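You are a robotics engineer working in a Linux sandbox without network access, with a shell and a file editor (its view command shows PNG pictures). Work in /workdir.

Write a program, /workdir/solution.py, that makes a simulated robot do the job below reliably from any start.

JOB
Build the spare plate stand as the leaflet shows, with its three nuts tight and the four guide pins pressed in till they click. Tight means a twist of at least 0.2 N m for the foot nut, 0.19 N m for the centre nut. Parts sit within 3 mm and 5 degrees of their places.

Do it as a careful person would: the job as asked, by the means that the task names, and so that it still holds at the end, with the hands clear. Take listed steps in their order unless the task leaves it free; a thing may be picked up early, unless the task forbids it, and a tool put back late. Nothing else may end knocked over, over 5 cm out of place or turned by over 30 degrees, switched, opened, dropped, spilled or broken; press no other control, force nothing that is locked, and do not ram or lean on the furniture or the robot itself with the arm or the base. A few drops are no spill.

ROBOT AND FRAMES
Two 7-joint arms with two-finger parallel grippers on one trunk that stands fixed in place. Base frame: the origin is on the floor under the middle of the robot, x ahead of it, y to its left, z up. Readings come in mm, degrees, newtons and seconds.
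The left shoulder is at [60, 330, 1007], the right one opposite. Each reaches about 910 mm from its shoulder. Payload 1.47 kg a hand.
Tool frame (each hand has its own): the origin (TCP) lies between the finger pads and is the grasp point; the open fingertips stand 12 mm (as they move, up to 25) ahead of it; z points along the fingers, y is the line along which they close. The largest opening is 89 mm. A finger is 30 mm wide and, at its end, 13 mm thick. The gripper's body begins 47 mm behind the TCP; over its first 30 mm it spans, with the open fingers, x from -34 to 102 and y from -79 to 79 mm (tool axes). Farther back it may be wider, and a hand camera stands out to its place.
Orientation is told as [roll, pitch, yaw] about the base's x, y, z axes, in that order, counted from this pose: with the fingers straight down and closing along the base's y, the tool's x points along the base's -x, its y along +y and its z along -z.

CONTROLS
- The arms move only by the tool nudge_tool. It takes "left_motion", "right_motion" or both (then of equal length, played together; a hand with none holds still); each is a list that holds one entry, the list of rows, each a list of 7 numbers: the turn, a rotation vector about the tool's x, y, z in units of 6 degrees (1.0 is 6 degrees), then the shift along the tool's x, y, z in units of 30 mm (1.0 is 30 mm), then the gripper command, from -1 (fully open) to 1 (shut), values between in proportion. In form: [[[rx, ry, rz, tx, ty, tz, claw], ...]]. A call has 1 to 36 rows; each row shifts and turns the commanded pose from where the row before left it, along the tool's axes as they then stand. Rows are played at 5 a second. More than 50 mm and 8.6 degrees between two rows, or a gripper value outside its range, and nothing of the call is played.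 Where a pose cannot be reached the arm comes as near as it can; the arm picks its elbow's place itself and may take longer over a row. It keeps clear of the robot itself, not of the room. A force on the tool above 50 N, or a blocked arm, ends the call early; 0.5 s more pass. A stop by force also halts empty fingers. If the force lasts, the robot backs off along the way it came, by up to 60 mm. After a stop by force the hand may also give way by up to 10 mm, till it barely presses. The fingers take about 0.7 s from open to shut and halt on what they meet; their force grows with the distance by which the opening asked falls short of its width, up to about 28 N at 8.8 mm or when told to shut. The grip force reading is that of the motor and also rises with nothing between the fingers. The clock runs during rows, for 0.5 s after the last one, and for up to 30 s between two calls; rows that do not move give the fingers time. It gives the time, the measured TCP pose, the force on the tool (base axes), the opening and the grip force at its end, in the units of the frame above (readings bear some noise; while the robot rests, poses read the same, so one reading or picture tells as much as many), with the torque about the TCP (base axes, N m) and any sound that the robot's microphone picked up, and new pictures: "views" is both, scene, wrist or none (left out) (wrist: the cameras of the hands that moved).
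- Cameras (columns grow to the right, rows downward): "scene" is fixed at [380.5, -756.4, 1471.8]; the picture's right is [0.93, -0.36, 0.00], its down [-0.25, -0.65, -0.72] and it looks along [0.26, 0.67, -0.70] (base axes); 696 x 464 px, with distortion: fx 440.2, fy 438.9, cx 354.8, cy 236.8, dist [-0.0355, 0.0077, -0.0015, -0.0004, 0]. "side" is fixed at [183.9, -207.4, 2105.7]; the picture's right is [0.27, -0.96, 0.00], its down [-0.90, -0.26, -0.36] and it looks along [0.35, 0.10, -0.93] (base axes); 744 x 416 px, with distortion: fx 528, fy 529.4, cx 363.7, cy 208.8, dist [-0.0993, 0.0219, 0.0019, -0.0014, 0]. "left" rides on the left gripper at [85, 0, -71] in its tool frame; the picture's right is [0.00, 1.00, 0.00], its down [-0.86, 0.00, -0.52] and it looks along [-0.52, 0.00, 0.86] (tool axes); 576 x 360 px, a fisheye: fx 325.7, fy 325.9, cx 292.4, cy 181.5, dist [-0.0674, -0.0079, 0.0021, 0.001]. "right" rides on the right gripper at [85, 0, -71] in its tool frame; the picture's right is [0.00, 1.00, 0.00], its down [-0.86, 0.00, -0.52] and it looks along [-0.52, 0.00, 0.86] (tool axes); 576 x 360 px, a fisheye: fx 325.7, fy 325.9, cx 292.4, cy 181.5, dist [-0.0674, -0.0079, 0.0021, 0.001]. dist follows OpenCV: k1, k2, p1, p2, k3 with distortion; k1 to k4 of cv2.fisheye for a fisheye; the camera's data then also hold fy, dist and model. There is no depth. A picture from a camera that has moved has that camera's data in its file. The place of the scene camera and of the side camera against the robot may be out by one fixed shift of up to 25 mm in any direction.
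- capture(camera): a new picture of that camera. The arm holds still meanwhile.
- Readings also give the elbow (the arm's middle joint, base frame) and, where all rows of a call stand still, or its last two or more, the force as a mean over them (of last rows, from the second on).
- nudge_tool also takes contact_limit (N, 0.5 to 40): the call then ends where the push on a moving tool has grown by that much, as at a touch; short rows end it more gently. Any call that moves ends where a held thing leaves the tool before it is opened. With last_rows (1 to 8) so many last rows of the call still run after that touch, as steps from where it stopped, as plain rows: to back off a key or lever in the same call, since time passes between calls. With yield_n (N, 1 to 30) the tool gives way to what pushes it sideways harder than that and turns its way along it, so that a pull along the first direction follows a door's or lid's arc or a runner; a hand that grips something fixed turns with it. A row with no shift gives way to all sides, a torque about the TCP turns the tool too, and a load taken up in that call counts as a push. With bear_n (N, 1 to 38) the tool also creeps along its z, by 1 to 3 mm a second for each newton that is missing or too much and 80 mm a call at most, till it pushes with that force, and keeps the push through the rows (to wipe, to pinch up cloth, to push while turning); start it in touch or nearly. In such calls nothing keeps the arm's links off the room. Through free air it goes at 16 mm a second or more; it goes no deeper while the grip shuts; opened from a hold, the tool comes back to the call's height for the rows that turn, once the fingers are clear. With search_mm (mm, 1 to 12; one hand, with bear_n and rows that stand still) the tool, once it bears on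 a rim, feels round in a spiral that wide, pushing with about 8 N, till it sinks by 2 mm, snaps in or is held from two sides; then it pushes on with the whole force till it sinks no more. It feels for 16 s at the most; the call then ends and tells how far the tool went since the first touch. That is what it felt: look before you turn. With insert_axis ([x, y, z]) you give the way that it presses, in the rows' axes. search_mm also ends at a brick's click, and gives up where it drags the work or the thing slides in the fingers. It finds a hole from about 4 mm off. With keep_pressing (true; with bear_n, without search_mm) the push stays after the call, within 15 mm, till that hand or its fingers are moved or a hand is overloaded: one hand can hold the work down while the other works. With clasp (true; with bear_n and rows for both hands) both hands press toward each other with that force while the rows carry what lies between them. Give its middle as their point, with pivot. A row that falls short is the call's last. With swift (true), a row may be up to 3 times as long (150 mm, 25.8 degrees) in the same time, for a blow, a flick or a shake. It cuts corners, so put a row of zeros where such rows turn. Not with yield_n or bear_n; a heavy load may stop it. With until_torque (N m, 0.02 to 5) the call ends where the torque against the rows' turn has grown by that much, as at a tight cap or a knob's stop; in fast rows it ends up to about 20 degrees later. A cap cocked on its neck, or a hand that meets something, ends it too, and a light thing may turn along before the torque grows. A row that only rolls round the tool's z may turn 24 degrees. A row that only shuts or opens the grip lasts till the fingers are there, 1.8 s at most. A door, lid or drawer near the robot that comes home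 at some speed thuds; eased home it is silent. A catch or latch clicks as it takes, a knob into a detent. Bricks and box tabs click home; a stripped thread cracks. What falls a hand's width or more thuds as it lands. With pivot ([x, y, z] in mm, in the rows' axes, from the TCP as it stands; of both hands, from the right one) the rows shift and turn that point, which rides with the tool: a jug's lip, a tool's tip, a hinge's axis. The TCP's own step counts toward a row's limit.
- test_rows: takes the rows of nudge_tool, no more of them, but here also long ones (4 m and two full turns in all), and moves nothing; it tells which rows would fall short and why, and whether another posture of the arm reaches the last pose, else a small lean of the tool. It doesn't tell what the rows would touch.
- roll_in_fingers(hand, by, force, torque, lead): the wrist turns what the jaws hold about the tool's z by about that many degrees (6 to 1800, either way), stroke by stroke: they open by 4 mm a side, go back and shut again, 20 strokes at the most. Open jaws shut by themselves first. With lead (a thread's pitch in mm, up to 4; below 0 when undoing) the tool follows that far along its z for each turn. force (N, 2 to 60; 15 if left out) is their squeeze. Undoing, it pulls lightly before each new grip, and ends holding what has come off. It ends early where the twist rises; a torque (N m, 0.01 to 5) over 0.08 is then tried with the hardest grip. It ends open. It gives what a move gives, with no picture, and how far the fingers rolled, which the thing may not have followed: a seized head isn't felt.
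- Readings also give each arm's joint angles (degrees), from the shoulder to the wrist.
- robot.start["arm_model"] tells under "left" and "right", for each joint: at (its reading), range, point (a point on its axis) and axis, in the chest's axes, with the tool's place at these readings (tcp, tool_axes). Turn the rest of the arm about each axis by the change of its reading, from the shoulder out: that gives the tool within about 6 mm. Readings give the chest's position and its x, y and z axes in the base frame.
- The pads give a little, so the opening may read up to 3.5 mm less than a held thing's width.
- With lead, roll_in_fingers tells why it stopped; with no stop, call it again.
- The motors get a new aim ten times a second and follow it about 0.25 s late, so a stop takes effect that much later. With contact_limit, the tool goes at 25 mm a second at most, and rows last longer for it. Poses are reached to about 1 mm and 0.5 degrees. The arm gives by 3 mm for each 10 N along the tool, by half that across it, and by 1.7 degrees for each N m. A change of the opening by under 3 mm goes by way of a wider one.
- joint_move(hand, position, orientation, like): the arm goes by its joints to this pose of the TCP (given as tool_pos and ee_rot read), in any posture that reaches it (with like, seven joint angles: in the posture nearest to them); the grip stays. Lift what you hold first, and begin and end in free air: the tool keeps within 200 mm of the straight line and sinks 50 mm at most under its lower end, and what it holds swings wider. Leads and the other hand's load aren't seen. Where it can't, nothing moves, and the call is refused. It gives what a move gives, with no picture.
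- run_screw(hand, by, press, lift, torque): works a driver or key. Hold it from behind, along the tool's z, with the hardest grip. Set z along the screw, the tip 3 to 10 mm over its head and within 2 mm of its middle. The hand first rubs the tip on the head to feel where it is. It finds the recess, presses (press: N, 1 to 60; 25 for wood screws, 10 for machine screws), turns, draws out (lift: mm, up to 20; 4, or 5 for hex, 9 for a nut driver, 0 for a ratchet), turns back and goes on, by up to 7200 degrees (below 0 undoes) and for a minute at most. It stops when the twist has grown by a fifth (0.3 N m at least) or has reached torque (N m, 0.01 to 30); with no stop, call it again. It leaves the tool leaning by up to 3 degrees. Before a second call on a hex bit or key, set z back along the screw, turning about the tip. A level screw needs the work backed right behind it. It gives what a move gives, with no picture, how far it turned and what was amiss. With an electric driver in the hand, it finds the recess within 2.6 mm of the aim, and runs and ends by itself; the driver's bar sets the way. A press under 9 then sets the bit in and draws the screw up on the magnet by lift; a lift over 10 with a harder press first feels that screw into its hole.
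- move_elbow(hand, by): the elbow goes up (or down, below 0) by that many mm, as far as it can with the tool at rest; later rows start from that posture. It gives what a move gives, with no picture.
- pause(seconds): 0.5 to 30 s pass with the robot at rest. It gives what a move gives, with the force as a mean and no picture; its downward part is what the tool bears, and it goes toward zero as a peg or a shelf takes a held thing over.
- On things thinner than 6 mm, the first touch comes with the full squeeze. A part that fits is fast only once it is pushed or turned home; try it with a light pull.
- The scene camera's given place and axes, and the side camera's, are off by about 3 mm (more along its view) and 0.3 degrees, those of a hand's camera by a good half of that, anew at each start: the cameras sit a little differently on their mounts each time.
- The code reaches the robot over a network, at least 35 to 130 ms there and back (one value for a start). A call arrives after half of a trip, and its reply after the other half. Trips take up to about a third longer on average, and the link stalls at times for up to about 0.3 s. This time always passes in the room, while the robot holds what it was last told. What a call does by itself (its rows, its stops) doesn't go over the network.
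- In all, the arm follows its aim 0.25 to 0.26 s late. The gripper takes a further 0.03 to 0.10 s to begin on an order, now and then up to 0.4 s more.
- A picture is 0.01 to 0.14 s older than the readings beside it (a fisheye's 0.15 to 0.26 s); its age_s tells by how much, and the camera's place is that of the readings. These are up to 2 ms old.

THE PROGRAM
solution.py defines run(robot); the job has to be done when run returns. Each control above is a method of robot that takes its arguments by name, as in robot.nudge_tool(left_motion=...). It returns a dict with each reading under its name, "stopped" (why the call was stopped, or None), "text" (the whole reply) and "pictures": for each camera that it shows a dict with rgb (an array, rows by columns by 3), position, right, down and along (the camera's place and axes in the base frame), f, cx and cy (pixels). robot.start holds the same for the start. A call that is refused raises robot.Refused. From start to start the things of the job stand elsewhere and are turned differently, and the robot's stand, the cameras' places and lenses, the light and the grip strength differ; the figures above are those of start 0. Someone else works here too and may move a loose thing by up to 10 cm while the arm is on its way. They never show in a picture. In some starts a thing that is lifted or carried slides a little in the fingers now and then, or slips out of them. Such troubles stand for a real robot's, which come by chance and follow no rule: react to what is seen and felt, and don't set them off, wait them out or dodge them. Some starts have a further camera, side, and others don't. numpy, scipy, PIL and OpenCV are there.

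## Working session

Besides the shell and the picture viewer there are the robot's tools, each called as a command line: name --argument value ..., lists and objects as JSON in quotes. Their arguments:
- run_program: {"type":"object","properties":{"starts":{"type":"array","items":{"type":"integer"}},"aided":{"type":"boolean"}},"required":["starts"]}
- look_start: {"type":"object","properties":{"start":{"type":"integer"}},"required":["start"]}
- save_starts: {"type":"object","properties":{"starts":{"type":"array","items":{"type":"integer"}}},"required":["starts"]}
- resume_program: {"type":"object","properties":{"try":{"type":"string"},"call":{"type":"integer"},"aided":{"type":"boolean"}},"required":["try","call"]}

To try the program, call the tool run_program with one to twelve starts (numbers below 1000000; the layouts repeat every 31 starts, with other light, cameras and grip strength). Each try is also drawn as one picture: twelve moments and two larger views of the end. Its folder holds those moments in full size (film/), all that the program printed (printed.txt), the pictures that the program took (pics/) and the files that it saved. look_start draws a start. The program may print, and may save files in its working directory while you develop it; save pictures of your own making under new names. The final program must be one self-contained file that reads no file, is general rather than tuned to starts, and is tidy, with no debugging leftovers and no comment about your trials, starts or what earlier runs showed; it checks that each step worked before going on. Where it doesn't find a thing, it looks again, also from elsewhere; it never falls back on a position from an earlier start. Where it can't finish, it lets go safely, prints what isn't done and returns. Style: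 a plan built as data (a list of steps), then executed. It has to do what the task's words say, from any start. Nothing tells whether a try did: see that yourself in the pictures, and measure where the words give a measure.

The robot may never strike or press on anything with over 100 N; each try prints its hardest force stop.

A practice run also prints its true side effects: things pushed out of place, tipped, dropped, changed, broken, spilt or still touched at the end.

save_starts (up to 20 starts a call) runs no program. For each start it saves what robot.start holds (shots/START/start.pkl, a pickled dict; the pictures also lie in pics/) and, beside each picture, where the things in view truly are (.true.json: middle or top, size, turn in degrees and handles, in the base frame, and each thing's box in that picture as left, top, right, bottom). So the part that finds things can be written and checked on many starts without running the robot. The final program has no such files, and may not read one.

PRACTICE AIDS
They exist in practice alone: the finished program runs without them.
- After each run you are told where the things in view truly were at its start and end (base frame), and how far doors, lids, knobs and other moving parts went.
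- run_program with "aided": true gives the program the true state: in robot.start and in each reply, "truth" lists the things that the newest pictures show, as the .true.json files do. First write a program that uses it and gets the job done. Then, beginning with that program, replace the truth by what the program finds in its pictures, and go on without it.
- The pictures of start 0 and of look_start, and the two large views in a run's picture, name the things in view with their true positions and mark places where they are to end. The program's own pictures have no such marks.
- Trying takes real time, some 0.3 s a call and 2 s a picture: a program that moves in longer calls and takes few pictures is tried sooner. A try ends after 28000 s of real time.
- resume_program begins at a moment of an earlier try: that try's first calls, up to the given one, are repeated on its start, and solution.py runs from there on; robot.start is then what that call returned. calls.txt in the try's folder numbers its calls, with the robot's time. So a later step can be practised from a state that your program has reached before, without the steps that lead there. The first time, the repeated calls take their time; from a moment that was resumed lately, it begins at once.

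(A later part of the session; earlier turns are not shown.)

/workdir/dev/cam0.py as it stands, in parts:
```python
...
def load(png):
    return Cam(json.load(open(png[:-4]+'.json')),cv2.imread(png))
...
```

```bash
cd /workdir; ls; ls dev runs; cat dev/lib1.py; cat dev/e6.py; cat dev/cam0.py; cat dev/e4.py
```

```text
dev
pics
runs
shots
solution.py
start0
tt.py
dev:
cam0.py
e1.py
e2.py
e3.py
e4.py
e5.py
e6.py
lib0.py
lib1.py
mont.py
src

runs:
003_start6
004_start6
005_start6
006_start6
007_start6
008_start6
009_start6
010_start0
010_start11
010_start28
010_start4
import math, time, pickle
import numpy as np, cv2
from scipy.spatial.transform import Rotation
DOWN=np.diag([-1.,1,-1])
def frame(p=(0,0,0),yaw=0,pitch=0,roll=0):
    T=np.eye(4); T[:3,:3]=Rotation.from_euler('xyz',[roll,pitch,yaw],degrees=True).as_matrix(); T[:3,3]=p; return T
def tool(p,yaw=0,pitch=0,roll=0):
    T=frame(p,yaw,pitch,roll); T[:3,:3]=T[:3,:3]@DOWN; return T
def shifted(T,d):
    T=T.copy(); T[:3,3]+=d; return T
inv=np.linalg.inv
def ang(T): return Rotation.from_matrix(T[:3,:3]@DOWN).as_euler('xyz',degrees=True)
def wrap(a): return (a+180)%360-180
def ik(T,side):
    s=1 if side=='right' else -1
    S=np.array([60,-330*s,1007.]); z=T[:3,2]; x=T[:3,0]; P=T[:3,3]-247*z-S
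    L1,L2=297.7,351.2
    f=np.array([P[0],P[1],-0.5*np.hypot(P[0],P[1])])
    for _ in range(12):
        u=f-(f@z)*z; u/=np.linalg.norm(u); W=P-76*u
        d=np.linalg.norm(W); dd=min(d,L1+L2-1e-3); az=math.atan2(W[1],W[0]); el=math.asin(W[2]/d)
        a1=math.acos((L1*L1+dd*dd-L2*L2)/(2*L1*dd)); a2=math.acos((L2*L2+dd*dd-L1*L1)/(2*L2*dd))
        fe=el-a2-math.radians(12.75); f=np.array([math.cos(fe)*math.cos(az),math.cos(fe)*math.sin(az),math.sin(fe)])
    n=np.array([-math.sin(az),math.cos(az),0]); a6=np.cross(u,z); 
    j=[s*math.degrees(az),90-math.degrees(el+a1)-10.16,0,math.degrees(a1+a2)+10.16+12.75,
       s*math.degrees(math.atan2(np.cross(n,a6)@f,n@a6)),math.degrees(math.acos(f@z)),s*math.degrees(math.atan2(np.cross(u,x)@z,u@x))]
    return d,np.array(j)
class Rig:
    def __init__(s,robot):
        s.r=robot; s.last=robot.start; s.log=[]
        s.aim={h:s.pose(h) for h in('left','right')}
        s.claw={h:float(np.clip(1-s.last[h+'_gripper_width']/44.5,-1,1)) if s.last[h+'_finger_force']<3 else 1. for h in('left','right')}
    def pose(s,h):
        r=s.last; a=r[h+'_ee_rot']; return tool(r[h+'_tool_pos'],a[2],a[1],a[0])
    def show(s,h,tag=''):
        r=s.last; print(f"{tag:10s} t{r['time']}",r[h+'_tool_pos'],r[h+'_ee_rot'],'F',r[h+'_ft_force'],'T',r[h+'_torque'],'w',r[h+'_gripper_width'],r[h+'_finger_force'],(r['stopped'] or '')[:110],
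          [l for l in r['text'].split('\n') if not l.startswith(('left_','right_','time','chest','stopped in','left joints','right joints'))] or '')
    def play(s,h,poses,claws=None,**k):
        for i in range(0,len(poses),36):
            rows=[];A=s.aim[h]
            for n,B in enumerate(poses[i:i+36]):
                D=inv(A)@B; A=B
                if claws is not None: s.claw[h]=claws[i+n]
                rows.append([float(v) for v in list(Rotation.from_matrix(D[:3,:3]).as_rotvec(degrees=True)/6)+list(D[:3,3]/30)+[s.claw[h]]])
            s.last=s.r.nudge_tool(**{h+'_motion':[rows]},**k)
            if s.last['stopped'] or 'bear_n' in k or 'yield_n' in k:
                s.aim[h]=s.pose(h); return s.last
            s.aim[h]=A
        return s.last
    def line(s,h,B,step=40,turn=8):
        A=s.aim[h]; a,b=ang(A),ang(B); sy=330 if h=='left' else -330
        for v,T in((a,A),(b,B)):
            mid=180+math.degrees(math.atan2(T[1,3]-sy,T[0,3]-60)); v[2]=mid+wrap(v[2]-mid)
        n=max(1,math.ceil(max(np.linalg.norm(B[:3,3]-A[:3,3])/step,np.linalg.norm(b-a)/turn)))
        return [tool(A[:3,3]+(B[:3,3]-A[:3,3])*t,*(a+(b-a)*t)[::-1]) for t in np.arange(1,n+1)/n]
    def go(s,h,B,step=40,turn=8,tag='go',**k):
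        s.play(h,s.line(h,B,step,turn),**k); s.show(h,tag)
    def up(s,h,d,step=30,**k): s.go(h,shifted(s.aim[h],(0,0,d)),step,tag='up%g'%d,**k)
    def settle(s,h,B,n=3):
        s.play(h,s.line(h,B,15))
        for _ in range(n):
            e=B[:3,3]-s.pose(h)[:3,3]
            if np.linalg.norm(e[:2])<0.3 and abs(e[2])<.7: break
            s.play(h,[shifted(s.aim[h],e)])
        s.show(h,'settle')
    def grip(s,h,w):
        s.claw[h]=float(np.clip(1-w/44.5,-1,1)); s.play(h,[s.aim[h]]); s.show(h,'grip')
    def jm(s,h,T):
        d,j=ik(T,h); s.last=s.r.joint_move(hand=h,position=[float(v) for v in T[:3,3]],orientation=[float(v) for v in ang(T)],like=[float(v) for v in j]); s.aim[h]=T; s.show(h,'jm'); print(np.round(j),s.last[h+'_joint angles'])
    def snap(s,cam,name=''):
        r=s.r.capture(camera=cam); s.log.append((name,cam,r,s.last.copy())); pickle.dump(s.log,open('log.pkl','wb')); return r
    def truth(s,name):
        print('TRUTH',[{k:v for k,v in t.items() if k not in('size',)} for t in s.r.capture(camera='side')['truth'] if t['name'] in name])
def grasp(G,yaw,pitch,g):
    T=tool(G,yaw,pitch); T[:3,3]-=T[:3,:3]@np.array(g,float); return T
def low_grasp(xy,zlow,yaw,pitch,tip=25,e=None):
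    th=math.radians(abs(pitch)); sg=1 if pitch<0 else -1
    if e is None: e=15*(1-abs(pitch)/45)
    T=tool((0,0,0),yaw,pitch); out=tool((0,0,0),yaw)[:3,0]*sg
    corner=np.array([xy[0],xy[1],zlow])+out*e
    T[:3,3]=corner-T[:3,:3]@np.array([15*sg,0,tip]); return T
CAM=np.array([85,0,-71.])
def campose(p,yaw,pitch):
    T=tool((0,0,0),yaw,pitch); T[:3,3]=np.array(p,float)-T[:3,:3]@CAM; return T
def aimed(t,dist,yaw,pitch):
    T=tool((0,0,0),yaw,pitch); T[:3,3]=np.array(t,float)-T[:3,:3]@(CAM+dist*np.array([-0.42,0,0.907])); return T
def run(robot):
    t0=time.time()
    g=Rig(robot); out=[]; truth={}
    def tr(r):
        for t in r.get('truth',[]): truth[(t['name'],tuple(t['centre']))]=t
    tr(robot.start)
    B=np.array([t['centre'] for t in truth.values() if t['name']=='stand base'][0])
    def shot(h,T,tag):
        if T is not None: 
            ps=g.line(h,T,48,8.4); g.play(h,ps+[T]*2)
        r=robot.capture(camera=h); tr(r); out.append((tag,h,r['pictures'][h],g.pose(h),g.last[h+'_gripper_width']))
    for h,s in(('left',1),('right',-1)):
        g.jm(h,campose((620,330*s,1280),180,31)); g.play(h,[g.aim[h]]); shot(h,None,'high')
    for h,vs in (('left',[(60,340),(170,220),(150,20),(20,130)]),('right',[(20,-450),(0,-280),(110,-130)])):
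        for dx,dy in vs: shot(h,campose((B[0]+dx,B[1]+dy,1140),180,31),'low')
        s=1 if h=='left' else -1
        for yaw in (180,180+90*s,180-90*s):
            shot(h,aimed((B[0],B[1]+30*s,753),300,yaw,15),'cal')
        if h=='left': g.go(h,tool((400,450,1080),180),48)
    pickle.dump((out,list(truth.values())),open('data.pkl','wb'))
    print('real',time.time()-t0,time.time())
import numpy as np, cv2, json, pickle
class Cam:
    def __init__(s,d,rgb=None):
        s.rgb=d['rgb'] if rgb is None else rgb
        s.p=np.array(d['position'],float); M=np.array([d['right'],d['down'],d['along']],float).T
        u,_,vt=np.linalg.svd(M); s.R=u@vt
        s.f=np.array([d['f'],d['fy']]); s.c=np.array([d['cx'],d['cy']]); s.k=np.array(d['dist']); s.fish=d['model']=='fisheye'
    def proj(s,P):
        q=(np.asarray(P,float)-s.p)@s.R
        if s.fish:
            r=np.hypot(q[...,0],q[...,1])+1e-9; t=np.arctan2(r,q[...,2]); t2=t*t; k=s.k
            return q[...,:2]*(t*(1+t2*(k[0]+t2*(k[1]+t2*(k[2]+t2*k[3]))))/r)[...,None]*s.f+s.c
        x,y=q[...,0]/q[...,2],q[...,1]/q[...,2]; r2=x*x+y*y;k=s.k; g=1+r2*(k[0]+r2*(k[1]+r2*k[4]))
        return np.stack([x*g+2*k[2]*x*y+k[3]*(r2+2*x*x),y*g+k[2]*(r2+2*y*y)+2*k[3]*x*y],-1)*s.f+s.c
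def load(png):
    return Cam(json.load(open(png[:-4]+'.json')),cv2.imread(png))
def rect(c,o,ex,ey,w,h,sc=5,grid=10):
    xs=np.arange(-w*sc,w*sc+1)/sc; ys=np.arange(h*sc,-h*sc-1,-1)/sc
    P=np.array(o,float)+xs[None,:,None]*np.array(ex)+ys[:,None,None]*np.array(ey)
    uv=c.proj(P).astype(np.float32)
    im=cv2.remap(c.rgb,uv[...,0],uv[...,1],cv2.INTER_CUBIC)
    o2=im.copy()
    for g in range(-(w//grid)*grid,w+1,grid):
        cv2.line(o2,((g+w)*sc,0),((g+w)*sc,2*h*sc),(0,255,255) if g else (0,0,255),1); cv2.putText(im,str(g),((g+w)*sc+2,10),0,.35,(255,255,0))
    for g in range(-(h//grid)*grid,h+1,grid):
        cv2.line(o2,(0,(h-g)*sc),(2*w*sc,(h-g)*sc),(0,255,255) if g else (0,0,255),1); cv2.putText(im,str(g),(0,(h-g)*sc-2),0,.35,(255,255,0))
    return cv2.addWeighted(im,.7,o2,.3,0)
def flat(c,x,y,z,yaw,w,h,sc=5):
    a=np.radians(yaw); return rect(c,(x,y,z),(np.cos(a),np.sin(a),0),(-np.sin(a),np.cos(a),0),w,h,sc)
def vert(c,x,y,z,yaw,w,h,sc=5):
    a=np.radians(yaw); return rect(c,(x,y,z),(np.cos(a),np.sin(a),0),(0,0,1),w,h,sc)
def sheet(rows,f='/tmp/a.png'):
    R=[]
    for r in rows:
        H=max(i.shape[0] for i in r); R.append(np.hstack([cv2.copyMakeBorder(i,0,H-i.shape[0]+4,0,4,0) for i in r]))
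    W=max(i.shape[1] for i in R); cv2.imwrite(f,np.vstack([cv2.copyMakeBorder(i,0,0,0,W-i.shape[1],0) for i in R]))
def about(T,c,deg):
    A=frame(c); return A@frame(yaw=deg)@inv(A)@T
def run(robot):
    t0=time.time()
    g=Rig(robot); h='right'
    c=(530,-3,765)
    g.grip(h,38)
    z=765.0
    P=lambda a,z: about(low_grasp(c,z+2,90,-25),c,a)
    g.settle(h,P(40,z))
    wo=1-38/44.5
    for k in range(30):
        dz=80/360*1.0
        g.play(h,[g.aim[h]]+[P(40-8*i,z-dz*i/10) for i in range(1,11)],[1]*11,until_torque=0.15); g.show(h,'turn%d'%k)
        z-=dz
        if g.last['stopped']: break
        g.play(h,[g.aim[h]]+[P(-40+20*i,z) for i in range(1,5)],[wo]*5,swift=True); g.show(h,'back')
        if k%3==2:
            t=[t for t in robot.capture(camera='side')['truth'] if t['name']=='foot nut' and abs(t['centre'][1])<20][0]; print(t); z=t['foot_top_z'][0]
            print('real',time.time()-t0)
            if k>=8 and z>=765: break
    g.truth(['foot nut'])
    g.last=robot.pause(seconds=0.5); g.show(h,'pause')
```

View /workdir/start0/pics/000_scene.png

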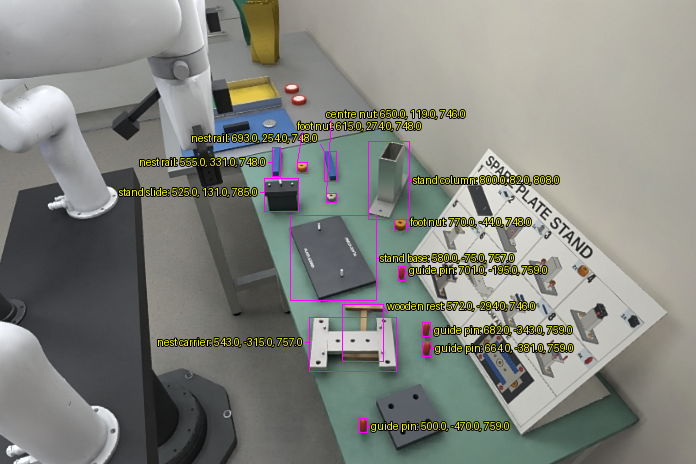

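```bash
cd /workdir; cat > /tmp/v1.py <<'E'
import pickle,cv2,numpy as np,sys
s=sys.argv[1]
out,tr=pickle.load(open(f'runs/010_start{s}/data.pkl','rb'))
ims=[]
for tag,h,p,T,w in out:
    im=p['rgb'][...,::-1].copy(); cv2.putText(im,tag+h,(5,15),0,.5,(0,255,255)); ims.append(im)
while len(ims)%3: ims.append(ims[0]*0)
rows=[np.hstack(ims[i:i+3]) for i in range(0,len(ims),3)]
cv2.imwrite('/tmp/a.png',np.vstack(rows[:3]))
cv2.imwrite('/tmp/b.png',np.vstack(rows[3:]))
print({k:v for k,v in out[0][2].items() if k!='rgb'})
for t in tr: print(t)
E
python3 /tmp/v1.py 0; cat tt.py
```

```text
{'position': array([ 619.8,  330. , 1279.6]), 'right': array([-0.0016, -1.    , -0.0022]), 'down': array([-1.    ,  0.0016,  0.0034]), 'along': array([-0.0034,  0.0022, -1.    ]), 'f': 325.7, 'cx': 292.4, 'cy': 181.5, 'fy': 325.9, 'dist': array([-0.0674, -0.0079,  0.0021,  0.001 ]), 'model': 'fisheye', 'age_s': 0.214}
{'name': 'stand column', 'centre': [800.0, 82.0, 808.0], 'size': [190.0, 56.0, 136.0], 'yaw': 49.0, 'tilt': 0, 'foot_top_z': [740.0, 876.0]}
{'name': 'stand slide', 'centre': [525.0, 131.0, 785.0], 'size': [81.0, 43.0, 91.0], 'yaw': 162.0, 'tilt': 0, 'foot_top_z': [740.0, 831.0]}
{'name': 'nest carrier', 'centre': [543.0, -315.0, 757.0], 'size': [154.0, 120.0, 17.0], 'yaw': 159.0, 'tilt': 9, 'foot_top_z': [740.0, 775.0]}
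{'name': 'nest rail', 'centre': [693.0, 254.0, 748.0], 'size': [122.0, 18.0, 16.0], 'yaw': -101.0, 'tilt': 0, 'foot_top_z': [740.0, 756.0]}
{'name': 'nest rail', 'centre': [555.0, 331.0, 748.0], 'size': [122.0, 18.0, 16.0], 'yaw': -107.0, 'tilt': 0, 'foot_top_z': [740.0, 756.0]}
{'name': 'foot nut', 'centre': [770.0, -44.0, 748.0], 'size': [28.0, 28.0, 16.0], 'yaw': 28.0, 'tilt': 0, 'foot_top_z': [740.0, 756.0]}
{'name': 'foot nut', 'centre': [615.0, 274.0, 748.0], 'size': [28.0, 28.0, 16.0], 'yaw': 13.0, 'tilt': 0, 'foot_top_z': [740.0, 756.0]}
{'name': 'centre nut', 'centre': [650.0, 119.0, 746.0], 'size': [26.0, 26.0, 13.0], 'yaw': -31.0, 'tilt': 0, 'foot_top_z': [740.0, 753.0]}
{'name': 'guide pin', 'centre': [682.0, -343.0, 759.0], 'size': [14.0, 14.0, 39.0], 'yaw': -19.0, 'tilt': 0, 'foot_top_z': [740.0, 779.0]}
{'name': 'guide pin', 'centre': [701.0, -195.0, 759.0], 'size': [14.0, 14.0, 39.0], 'yaw': 42.0, 'tilt': 0, 'foot_top_z': [740.0, 779.0]}
{'name': 'guide pin', 'centre': [500.0, -470.0, 759.0], 'size': [14.0, 14.0, 39.0], 'yaw': -7.0, 'tilt': 0, 'foot_top_z': [740.0, 779.0]}
{'name': 'guide pin', 'centre': [664.0, -381.0, 759.0], 'size': [14.0, 14.0, 39.0], 'yaw': 179.0, 'tilt': 0, 'foot_top_z': [740.0, 779.0]}
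{'name': 'stand base', 'centre': [580.0, -75.0, 757.0], 'size': [230.0, 130.0, 34.0], 'yaw': -90.0, 'tilt': 0, 'foot_top_z': [740.0, 774.0]}
{'name': 'wooden rest', 'centre': [572.0, -294.0, 746.0], 'size': [122.0, 76.0, 12.0], 'yaw': -114.0, 'tilt': 0, 'foot_top_z': [740.0, 752.0]}
{'name': 'leaflet', 'centre': [834.0, -365.0, 873.0], 'size': [420.0, 193.0, 265.0], 'yaw': -90.0, 'tilt': 0, 'foot_top_z': [740.0, 1005.0]}
{'name': 'tin lid', 'centre': [480.0, 538.0, 757.0], 'size': [182.0, 354.0, 34.0], 'yaw': -90.0, 'tilt': 0, 'foot_top_z': [740.0, 774.0]}
{'name': 'parts holder', 'centre': [580.0, -480.0, 748.0], 'size': [84.0, 84.0, 17.0], 'yaw': -90.0, 'tilt': 0, 'foot_top_z': [740.0, 757.0]}
import json,glob,pickle
def truth(s):
    T={}
    for f in glob.glob(f'shots/{s}/pics/*.true.json'):
        for t in json.load(open(f))['things']:
            T[(t['name'],tuple(t['centre']))]=t
    return sorted(T.values(),key=lambda t:t['name'])
if __name__=='__main__':
  ab={'stand column':'col','stand slide':'sl','nest carrier':'car','nest rail':'rail','foot nut':'fn','centre nut':'cn','guide pin':'p','stand base':'B','wooden rest':'wr'}
  for s in range(31):
    st=pickle.load(open(f'shots/{s}/start.pkl','rb'))
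    print(s,len(st['pictures']),' '.join(f"{ab.get(t['name'],t['name'])}({t['centre'][0]:.0f},{t['centre'][1]:.0f}"+(f",{t['yaw']:.0f}" if ab.get(t['name']) not in('p','fn','cn') else '')+(f",z{t['centre'][2]:.0f}" if ab.get(t['name']) in('B','car') else '')+(f",T{t['tilt']}" if t['tilt'] else '')+")" for t in truth(s)))
```

View /tmp/a.png

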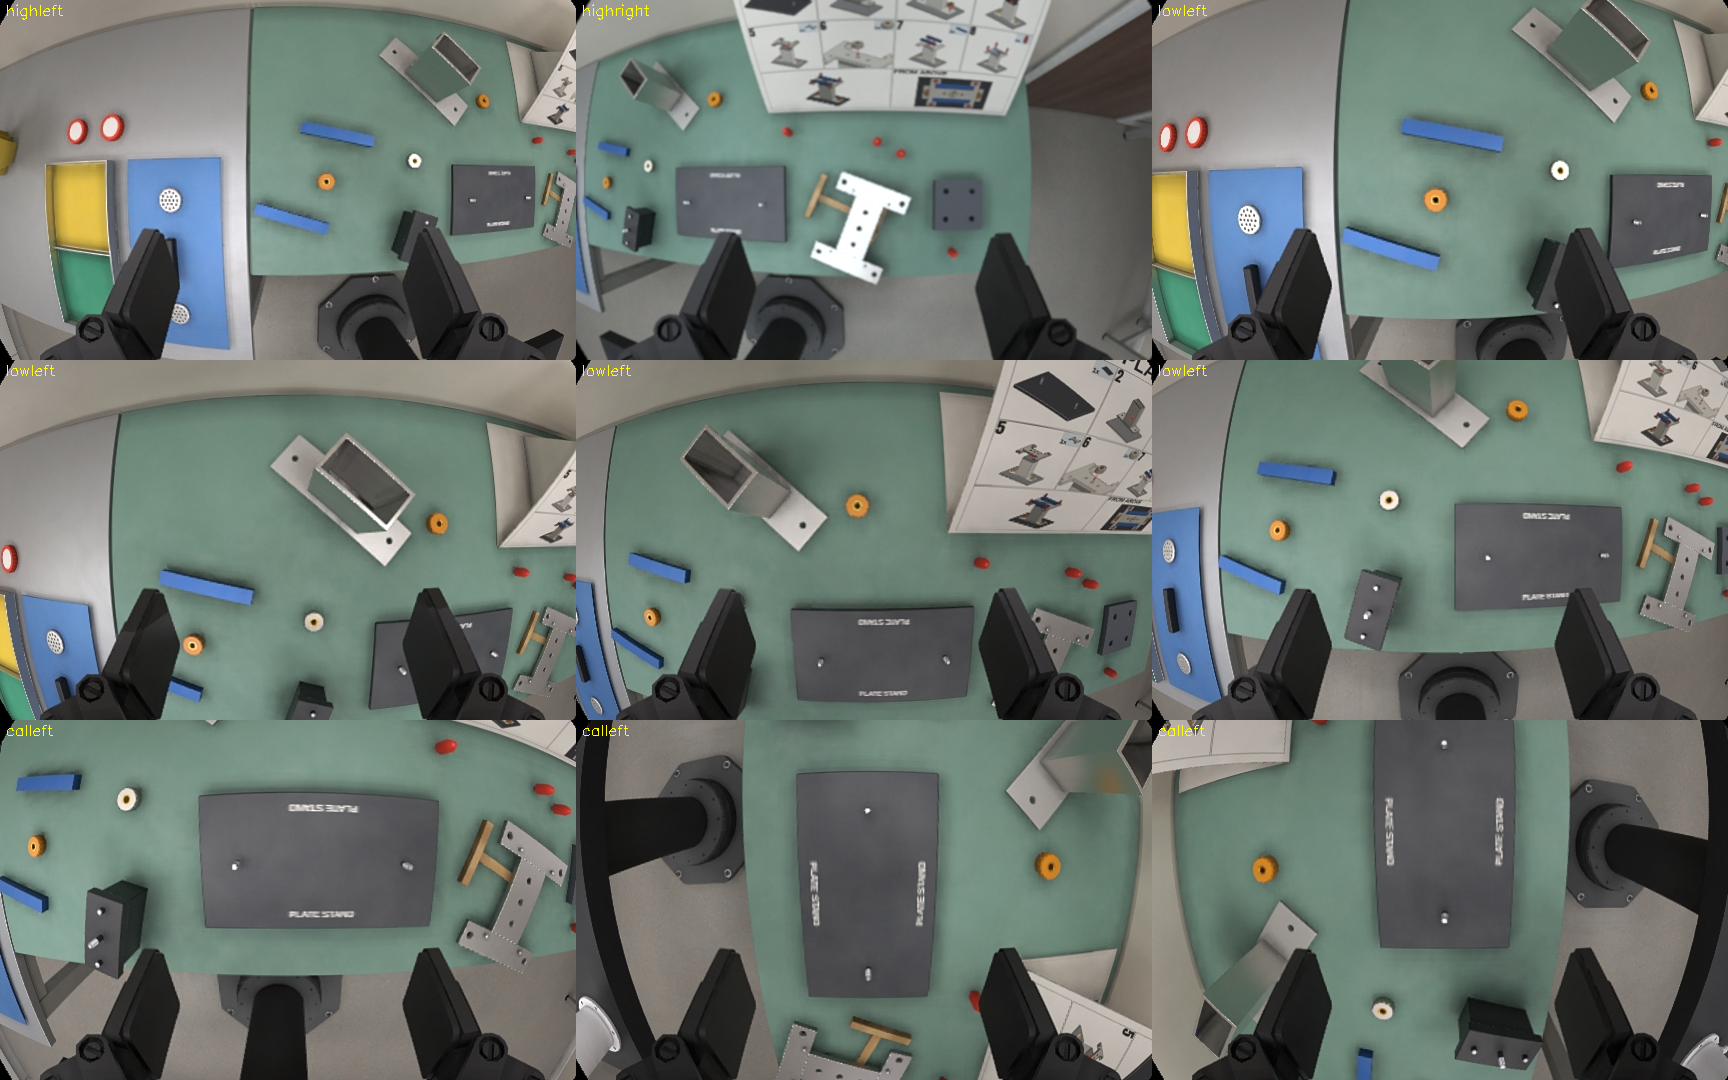

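```bash
cd /workdir; cat > /tmp/v2.py <<'E'
import pickle,cv2,numpy as np,sys
ims=[]
for s in (4,11,28):
  out,tr=pickle.load(open(f'runs/010_start{s}/data.pkl','rb'))
  for i in (2,3,10):
    tag,h,p,T,w=out[i]
    im=p['rgb'][...,::-1].copy(); cv2.putText(im,f'{s} '+tag+h,(5,15),0,.5,(0,255,255)); ims.append(im)
rows=[np.hstack(ims[i:i+3]) for i in range(0,len(ims),3)]
cv2.imwrite('/tmp/a.png',np.vstack(rows[:3]))
E
python3 /tmp/v2.py; python3 tt.py
```

```text
0 4 cn(650,119) fn(770,-44) fn(615,274) p(682,-343) p(701,-195) p(500,-470) p(664,-381) car(543,-315,159,z757,T9) rail(693,254,-101) rail(555,331,-107) B(580,-75,-90,z757) col(800,82,49) sl(525,131,162) wr(572,-294,-114)
1 4 cn(688,6) fn(540,347) fn(708,-79) p(506,-435) p(620,-580) p(500,-395) p(503,-495) car(609,-315,91,z755,T5) rail(528,136,82) rail(809,50,-4) parts holder(580,-480,-90) B(580,-75,-90,z757) col(688,232,-69) sl(860,172,-156) wr(556,-288,-115)
2 4 cn(533,120) fn(637,240) fn(806,199) p(725,-211) p(729,-403) p(692,-230) p(679,-109) car(557,-149,-90,z760) rail(555,503,-123) rail(693,463,-82) parts holder(630,-330,-90) B(630,75,-90,z757) col(775,385,82) sl(611,322,55) wr(590,-158,-72)
3 4 cn(617,229) fn(532,-7) fn(916,255) p(733,-94) p(631,-475) p(535,-267) p(746,-286) car(620,-215,-90,z760) rail(562,378,-41) rail(683,348,-89) parts holder(630,-380,-90) B(630,25,-90,z757) col(754,321,-86) sl(778,118,-166) wr(620,-215,-90)
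4 4 cn(744,-440) fn(574,148) fn(856,20) p(716,-515) p(533,-136) p(548,-413) p(623,-527) car(660,-248,146,z757,T6) rail(533,251,103) rail(629,227,-145) B(630,-25,-90,z757) col(746,236,-88) sl(917,188,44) tin lid(530,588,-90) wr(605,-251,-105)
5 4 cn(713,241) fn(660,352) fn(516,49) p(723,-136) p(700,-293) p(556,-265) p(605,-413) car(620,-165,-90,z760) rail(580,467,104) rail(662,459,-105) B(630,75,-90,z757) col(804,143,-78) sl(598,270,-107) wr(620,-165,-90)
6 4 cn(728,59) fn(645,144) fn(431,4) p(609,-412) p(624,-211) p(553,-403) p(435,-268) leaflet(784,-215,-90) car(520,-156,-97,z760) rail(465,447,54) rail(600,303,87) parts holder(530,-330,-90) B(530,75,-90,z757) col(692,344,79) sl(519,277,91) wr(520,-156,-97)
7 4 cn(772,-6) fn(585,136) fn(479,39) p(543,-505) p(503,-424) p(707,-186) p(487,-479) leaflet(834,-315,-90) car(566,-251,-100,z760) rail(546,296,105) rail(845,67,-83) parts holder(580,-430,-90) B(580,-25,-90,z757) col(735,328,-22) sl(681,152,162) wr(566,-251,-100)
8 4 cn(626,-356) fn(698,-42) fn(436,-78) p(450,-309) p(452,-378) p(639,-486) p(446,-230) car(577,-330,31,z757,T6) rail(506,146,66) rail(603,243,-87) parts holder(530,-480,-90) B(530,-75,-90,z757) col(795,130,-77) sl(636,116,-22) wr(517,-316,-87)
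9 4 cn(519,-166) fn(597,123) fn(708,125) p(510,-368) p(358,-333) p(452,-490) p(339,-191) leaflet(652,-170,-88) car(420,-215,-90,z760) rail(409,407,-95) rail(500,406,-80) parts holder(430,-380,-90) B(430,25,-90,z757) col(654,266,-179) sl(447,210,10) wr(420,-215,-90)
10 4 cn(433,-155) fn(648,-154) fn(578,79) p(621,-366) p(598,-502) p(655,-233) p(464,-447) car(516,-309,104,z760) rail(550,242,-171) rail(712,249,155) parts holder(530,-480,-90) B(530,-75,-90,z757) col(702,26,94) sl(468,102,87) wr(491,-303,-102)
11 4 cn(440,232) fn(762,-1) fn(526,249) p(527,-498) p(571,-62) p(383,-342) p(393,-399) car(516,-220,-4,z756,T5) rail(432,333,-60) rail(550,318,159) B(480,25,-90,z757) col(683,257,-88) sl(619,70,-138) steriliser tin(380,852,-90) tin lid(380,638,-90) wr(493,-225,-75)
12 4 cn(837,1) fn(745,132) fn(688,29) p(499,-227) p(602,-349) p(494,-475) p(697,-215) leaflet(821,-323,-90) car(596,-240,84,z760) rail(471,281,85) rail(608,283,-76) parts holder(580,-430,-90) B(580,-25,-90,z757) col(800,260,-5) sl(576,161,87) wr(570,-258,-98)
13 4 cn(602,-168) fn(735,102) fn(635,-20) p(659,-315) p(455,-303) p(635,-357) p(536,-492) leaflet(784,-265,-90) car(467,-184,-170,z756,T6) rail(542,374,-86) rail(613,234,-108) parts holder(530,-380,-90) B(530,25,-90,z757) col(748,246,132) sl(466,213,-115) wr(486,-175,-87)
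14 4 cn(523,102) fn(599,-306) fn(791,197) p(456,-539) p(608,-468) p(439,-199) p(612,-378) leaflet(784,-365,-90) car(495,-324,-85,z760) rail(431,143,106) rail(678,340,-2) parts holder(530,-480,-90) B(530,-75,-90,z757) col(734,87,-4) sl(574,202,108) wr(495,-324,-85)
15 4 cn(706,71) fn(752,269) fn(774,-77) p(660,-533) p(688,-380) p(574,-570) p(521,-411) car(582,-294,-81,z760) rail(562,69,-177) rail(642,284,-93) B(580,-75,-90,z757) col(521,331,-92) sl(524,158,-169) wr(582,-294,-81)
16 4 cn(830,-41) fn(634,109) fn(653,-331) p(479,-230) p(561,-644) p(662,-506) p(481,-475) car(557,-340,-89,z760) rail(545,306,-177) rail(542,117,96) B(580,-125,-90,z757) col(675,238,-3) sl(716,26,-11) tin lid(480,488,-90) wr(557,-340,-89)
17 4 cn(762,45) fn(633,402) fn(635,-137) p(454,-370) p(430,-463) p(436,-319) p(613,-232) leaflet(783,-254,-90) car(506,-196,-106,z760) rail(523,348,8) rail(533,228,54) parts holder(530,-380,-90) B(530,25,-90,z757) col(777,323,-136) sl(687,129,36) wr(506,-196,-106)
18 4 cn(725,24) fn(652,35) fn(430,-7) p(491,-65) p(630,-352) p(641,-407) p(524,-406) leaflet(779,-241,-91) car(541,-182,-71,z760) rail(508,287,-7) rail(476,460,-52) parts holder(530,-330,-90) B(530,75,-90,z757) col(754,388,-62) sl(676,217,-47) wr(520,-165,-90)
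19 4 cn(554,-231) fn(416,-124) fn(743,-49) p(626,-536) p(623,-467) p(615,-357) p(632,-259) leaflet(768,-326,-90) car(456,-315,-95,z760) rail(539,300,167) rail(445,280,95) parts holder(530,-480,-90) B(530,-75,-90,z757) col(715,173,-81) sl(491,119,-143) wr(485,-290,-91)
20 4 cn(425,-227) fn(463,238) fn(670,55) p(614,-306) p(629,-349) p(610,-428) p(457,-451) leaflet(763,-308,-93) car(520,-315,-90,z760) rail(504,338,-173) rail(516,139,-96) B(530,-75,-90,z757) col(626,224,-89) sl(736,214,-21) tin lid(430,538,-90) wr(520,-315,-90)
21 4 cn(636,9) fn(480,59) fn(422,-240) p(435,-198) p(599,-419) p(520,-606) p(622,-276) leaflet(771,-408,-89) car(491,-377,-83,z760) rail(524,161,83) rail(683,246,-110) parts holder(530,-530,-90) B(530,-125,-90,z757) col(703,82,-170) sl(695,-73,37) wr(491,-377,-83)
22 4 cn(726,-510) fn(540,-283) fn(608,140) p(545,-420) p(519,-380) p(699,-592) p(550,-463) leaflet(884,-415,-90) car(673,-355,34,z755,T4) rail(717,284,-89) rail(552,304,73) parts holder(630,-530,-90) B(630,-125,-90,z757) col(853,200,34) sl(754,19,82) wr(616,-371,-89)
23 4 cn(563,212) fn(592,134) fn(620,-222) p(615,-501) p(433,-446) p(621,-357) p(487,-545) leaflet(763,-275,-91) car(506,-266,-103,z760) rail(698,17,-10) rail(489,328,46) parts holder(530,-430,-90) B(530,-25,-90,z757) col(690,269,83) sl(475,189,-36) wr(506,-266,-103)
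24 4 cn(761,104) fn(736,-139) fn(566,174) p(703,-442) p(709,-296) p(592,-515) p(733,-181) car(599,-275,-86,z760) rail(552,382,-49) rail(642,400,-92) parts holder(630,-430,-90) B(630,-25,-90,z757) col(721,280,-74) sl(876,123,-155) tin lid(530,588,-90) wr(599,-275,-86)
25 4 cn(548,-121) fn(659,185) fn(711,104) p(646,-345) p(449,-144) p(537,-474) p(442,-437) leaflet(784,-265,-90) car(576,-244,-176,z757,T7) rail(554,318,-91) rail(604,277,101) parts holder(530,-380,-90) B(530,25,-90,z757) col(742,330,-131) sl(500,224,82) wr(530,-217,-89)
26 4 cn(535,-119) fn(816,-159) fn(658,106) p(697,-572) p(529,-470) p(590,-611) p(547,-346) car(679,-369,-20,z756,T6) rail(760,194,-97) rail(622,260,-61) B(630,-125,-90,z757) col(844,35,-149) sl(582,78,90) tin lid(530,488,-90) wr(616,-381,-92)
27 4 cn(442,-184) fn(618,365) fn(652,221) p(614,-436) p(582,-507) p(438,-126) p(474,-522) leaflet(784,-315,-90) car(567,-260,-99,z760) rail(463,243,-88) rail(514,313,-96) parts holder(530,-430,-90) B(530,-25,-90,z757) col(723,123,-180) sl(551,198,-8) wr(567,-260,-99)
28 4 cn(589,183) fn(562,287) fn(681,63) p(443,-306) p(547,-480) p(619,-325) p(532,-306) leaflet(773,-268,-91) car(587,-181,-89,z748) rail(559,438,180) rail(785,269,105) parts holder(530,-380,-90) B(530,25,-90,z757) col(660,285,-86) sl(479,254,-101) wr(520,-215,-90)
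29 4 cn(613,140) fn(772,7) fn(654,301) p(538,-383) p(730,-411) p(694,-218) p(663,-513) car(570,-258,123,z760) rail(579,380,-122) rail(861,112,-118) parts holder(630,-430,-90) B(630,-25,-90,z757) col(767,215,-90) sl(673,156,80) wr(580,-244,-85)
30 4 cn(331,16) fn(604,94) fn(699,203) p(365,-354) p(487,-492) p(501,-446) p(536,-233) leaflet(672,-293,-90) car(399,-220,-82,z760) rail(446,200,18) rail(389,305,-78) parts holder(430,-380,-90) B(430,25,-90,z757) col(591,362,108) sl(691,55,-79) wr(399,-220,-82)
```

View /tmp/a.png

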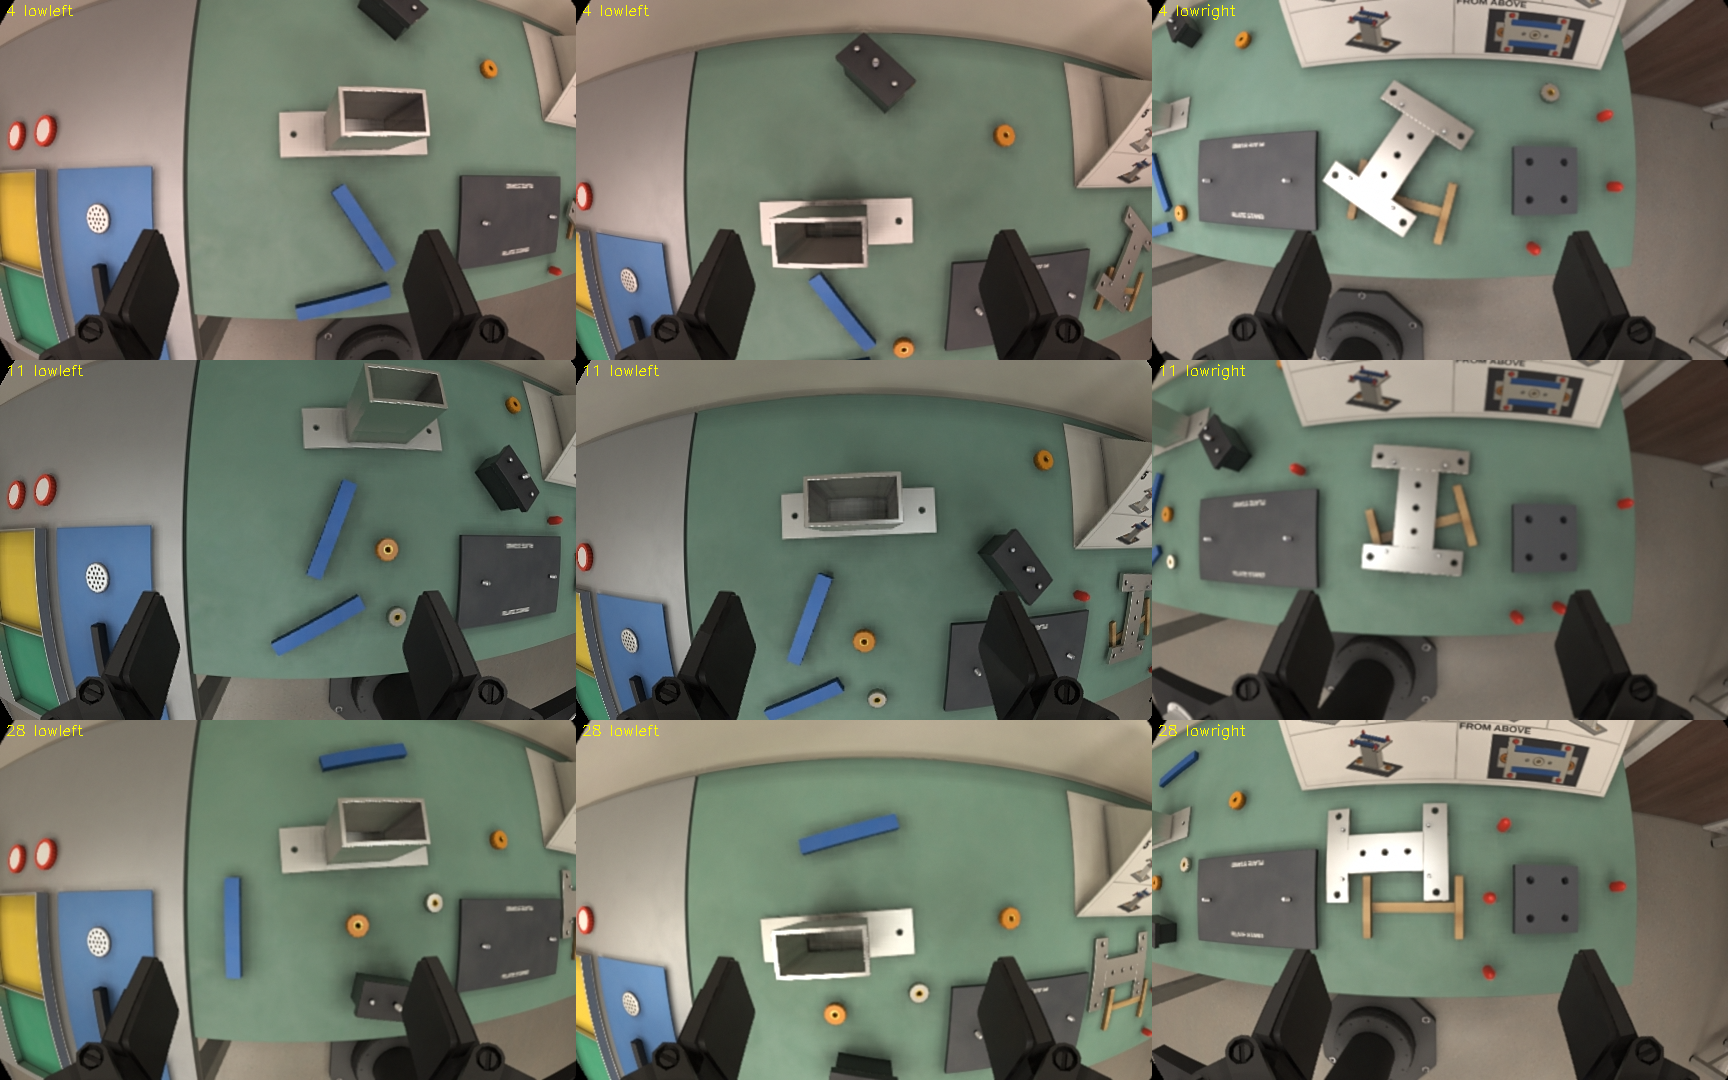

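```bash
cd /workdir; ls runs/003_start6/pics | grep png | tr '\n' ' '; cat dev/mont.py; python3 dev/mont.py /tmp/a.png 3 1 $(ls runs/003_start6/pics/*.png | grep -v -e scene -e side | tail -12)
```

```text
000_left.png 000_right.png 000_scene.png 000_side.png 002_right.png 004_right.png 007_right.png 009_right.png 011_right.png 015_right.png 017_right.png 020_right.png 022_right.png 024_right.png 027_right.png 029_right.png 033_left.png 035_left.png 039_left.png 041_left.png 046_left.png 051_left.png import sys,cv2,numpy as np,os
# usage: mont.py out cols scale files...
out,cols,sc=sys.argv[1],int(sys.argv[2]),float(sys.argv[3]); fs=sys.argv[4:]
ims=[]
for f in fs:
    im=cv2.imread(f); im=cv2.resize(im,None,fx=sc,fy=sc,interpolation=cv2.INTER_CUBIC if sc>1 else cv2.INTER_AREA)
    cv2.putText(im,os.path.basename(f)[:-4],(4,16),0,0.55,(0,255,255),1); ims.append(im)
H=max(i.shape[0] for i in ims);W=max(i.shape[1] for i in ims)
ims=[cv2.copyMakeBorder(i,0,H-i.shape[0],0,W-i.shape[1],0) for i in ims]
while len(ims)%cols: ims.append(ims[0]*0)
cv2.imwrite(out,np.vstack([np.hstack(ims[r:r+cols]) for r in range(0,len(ims),cols)]))
```

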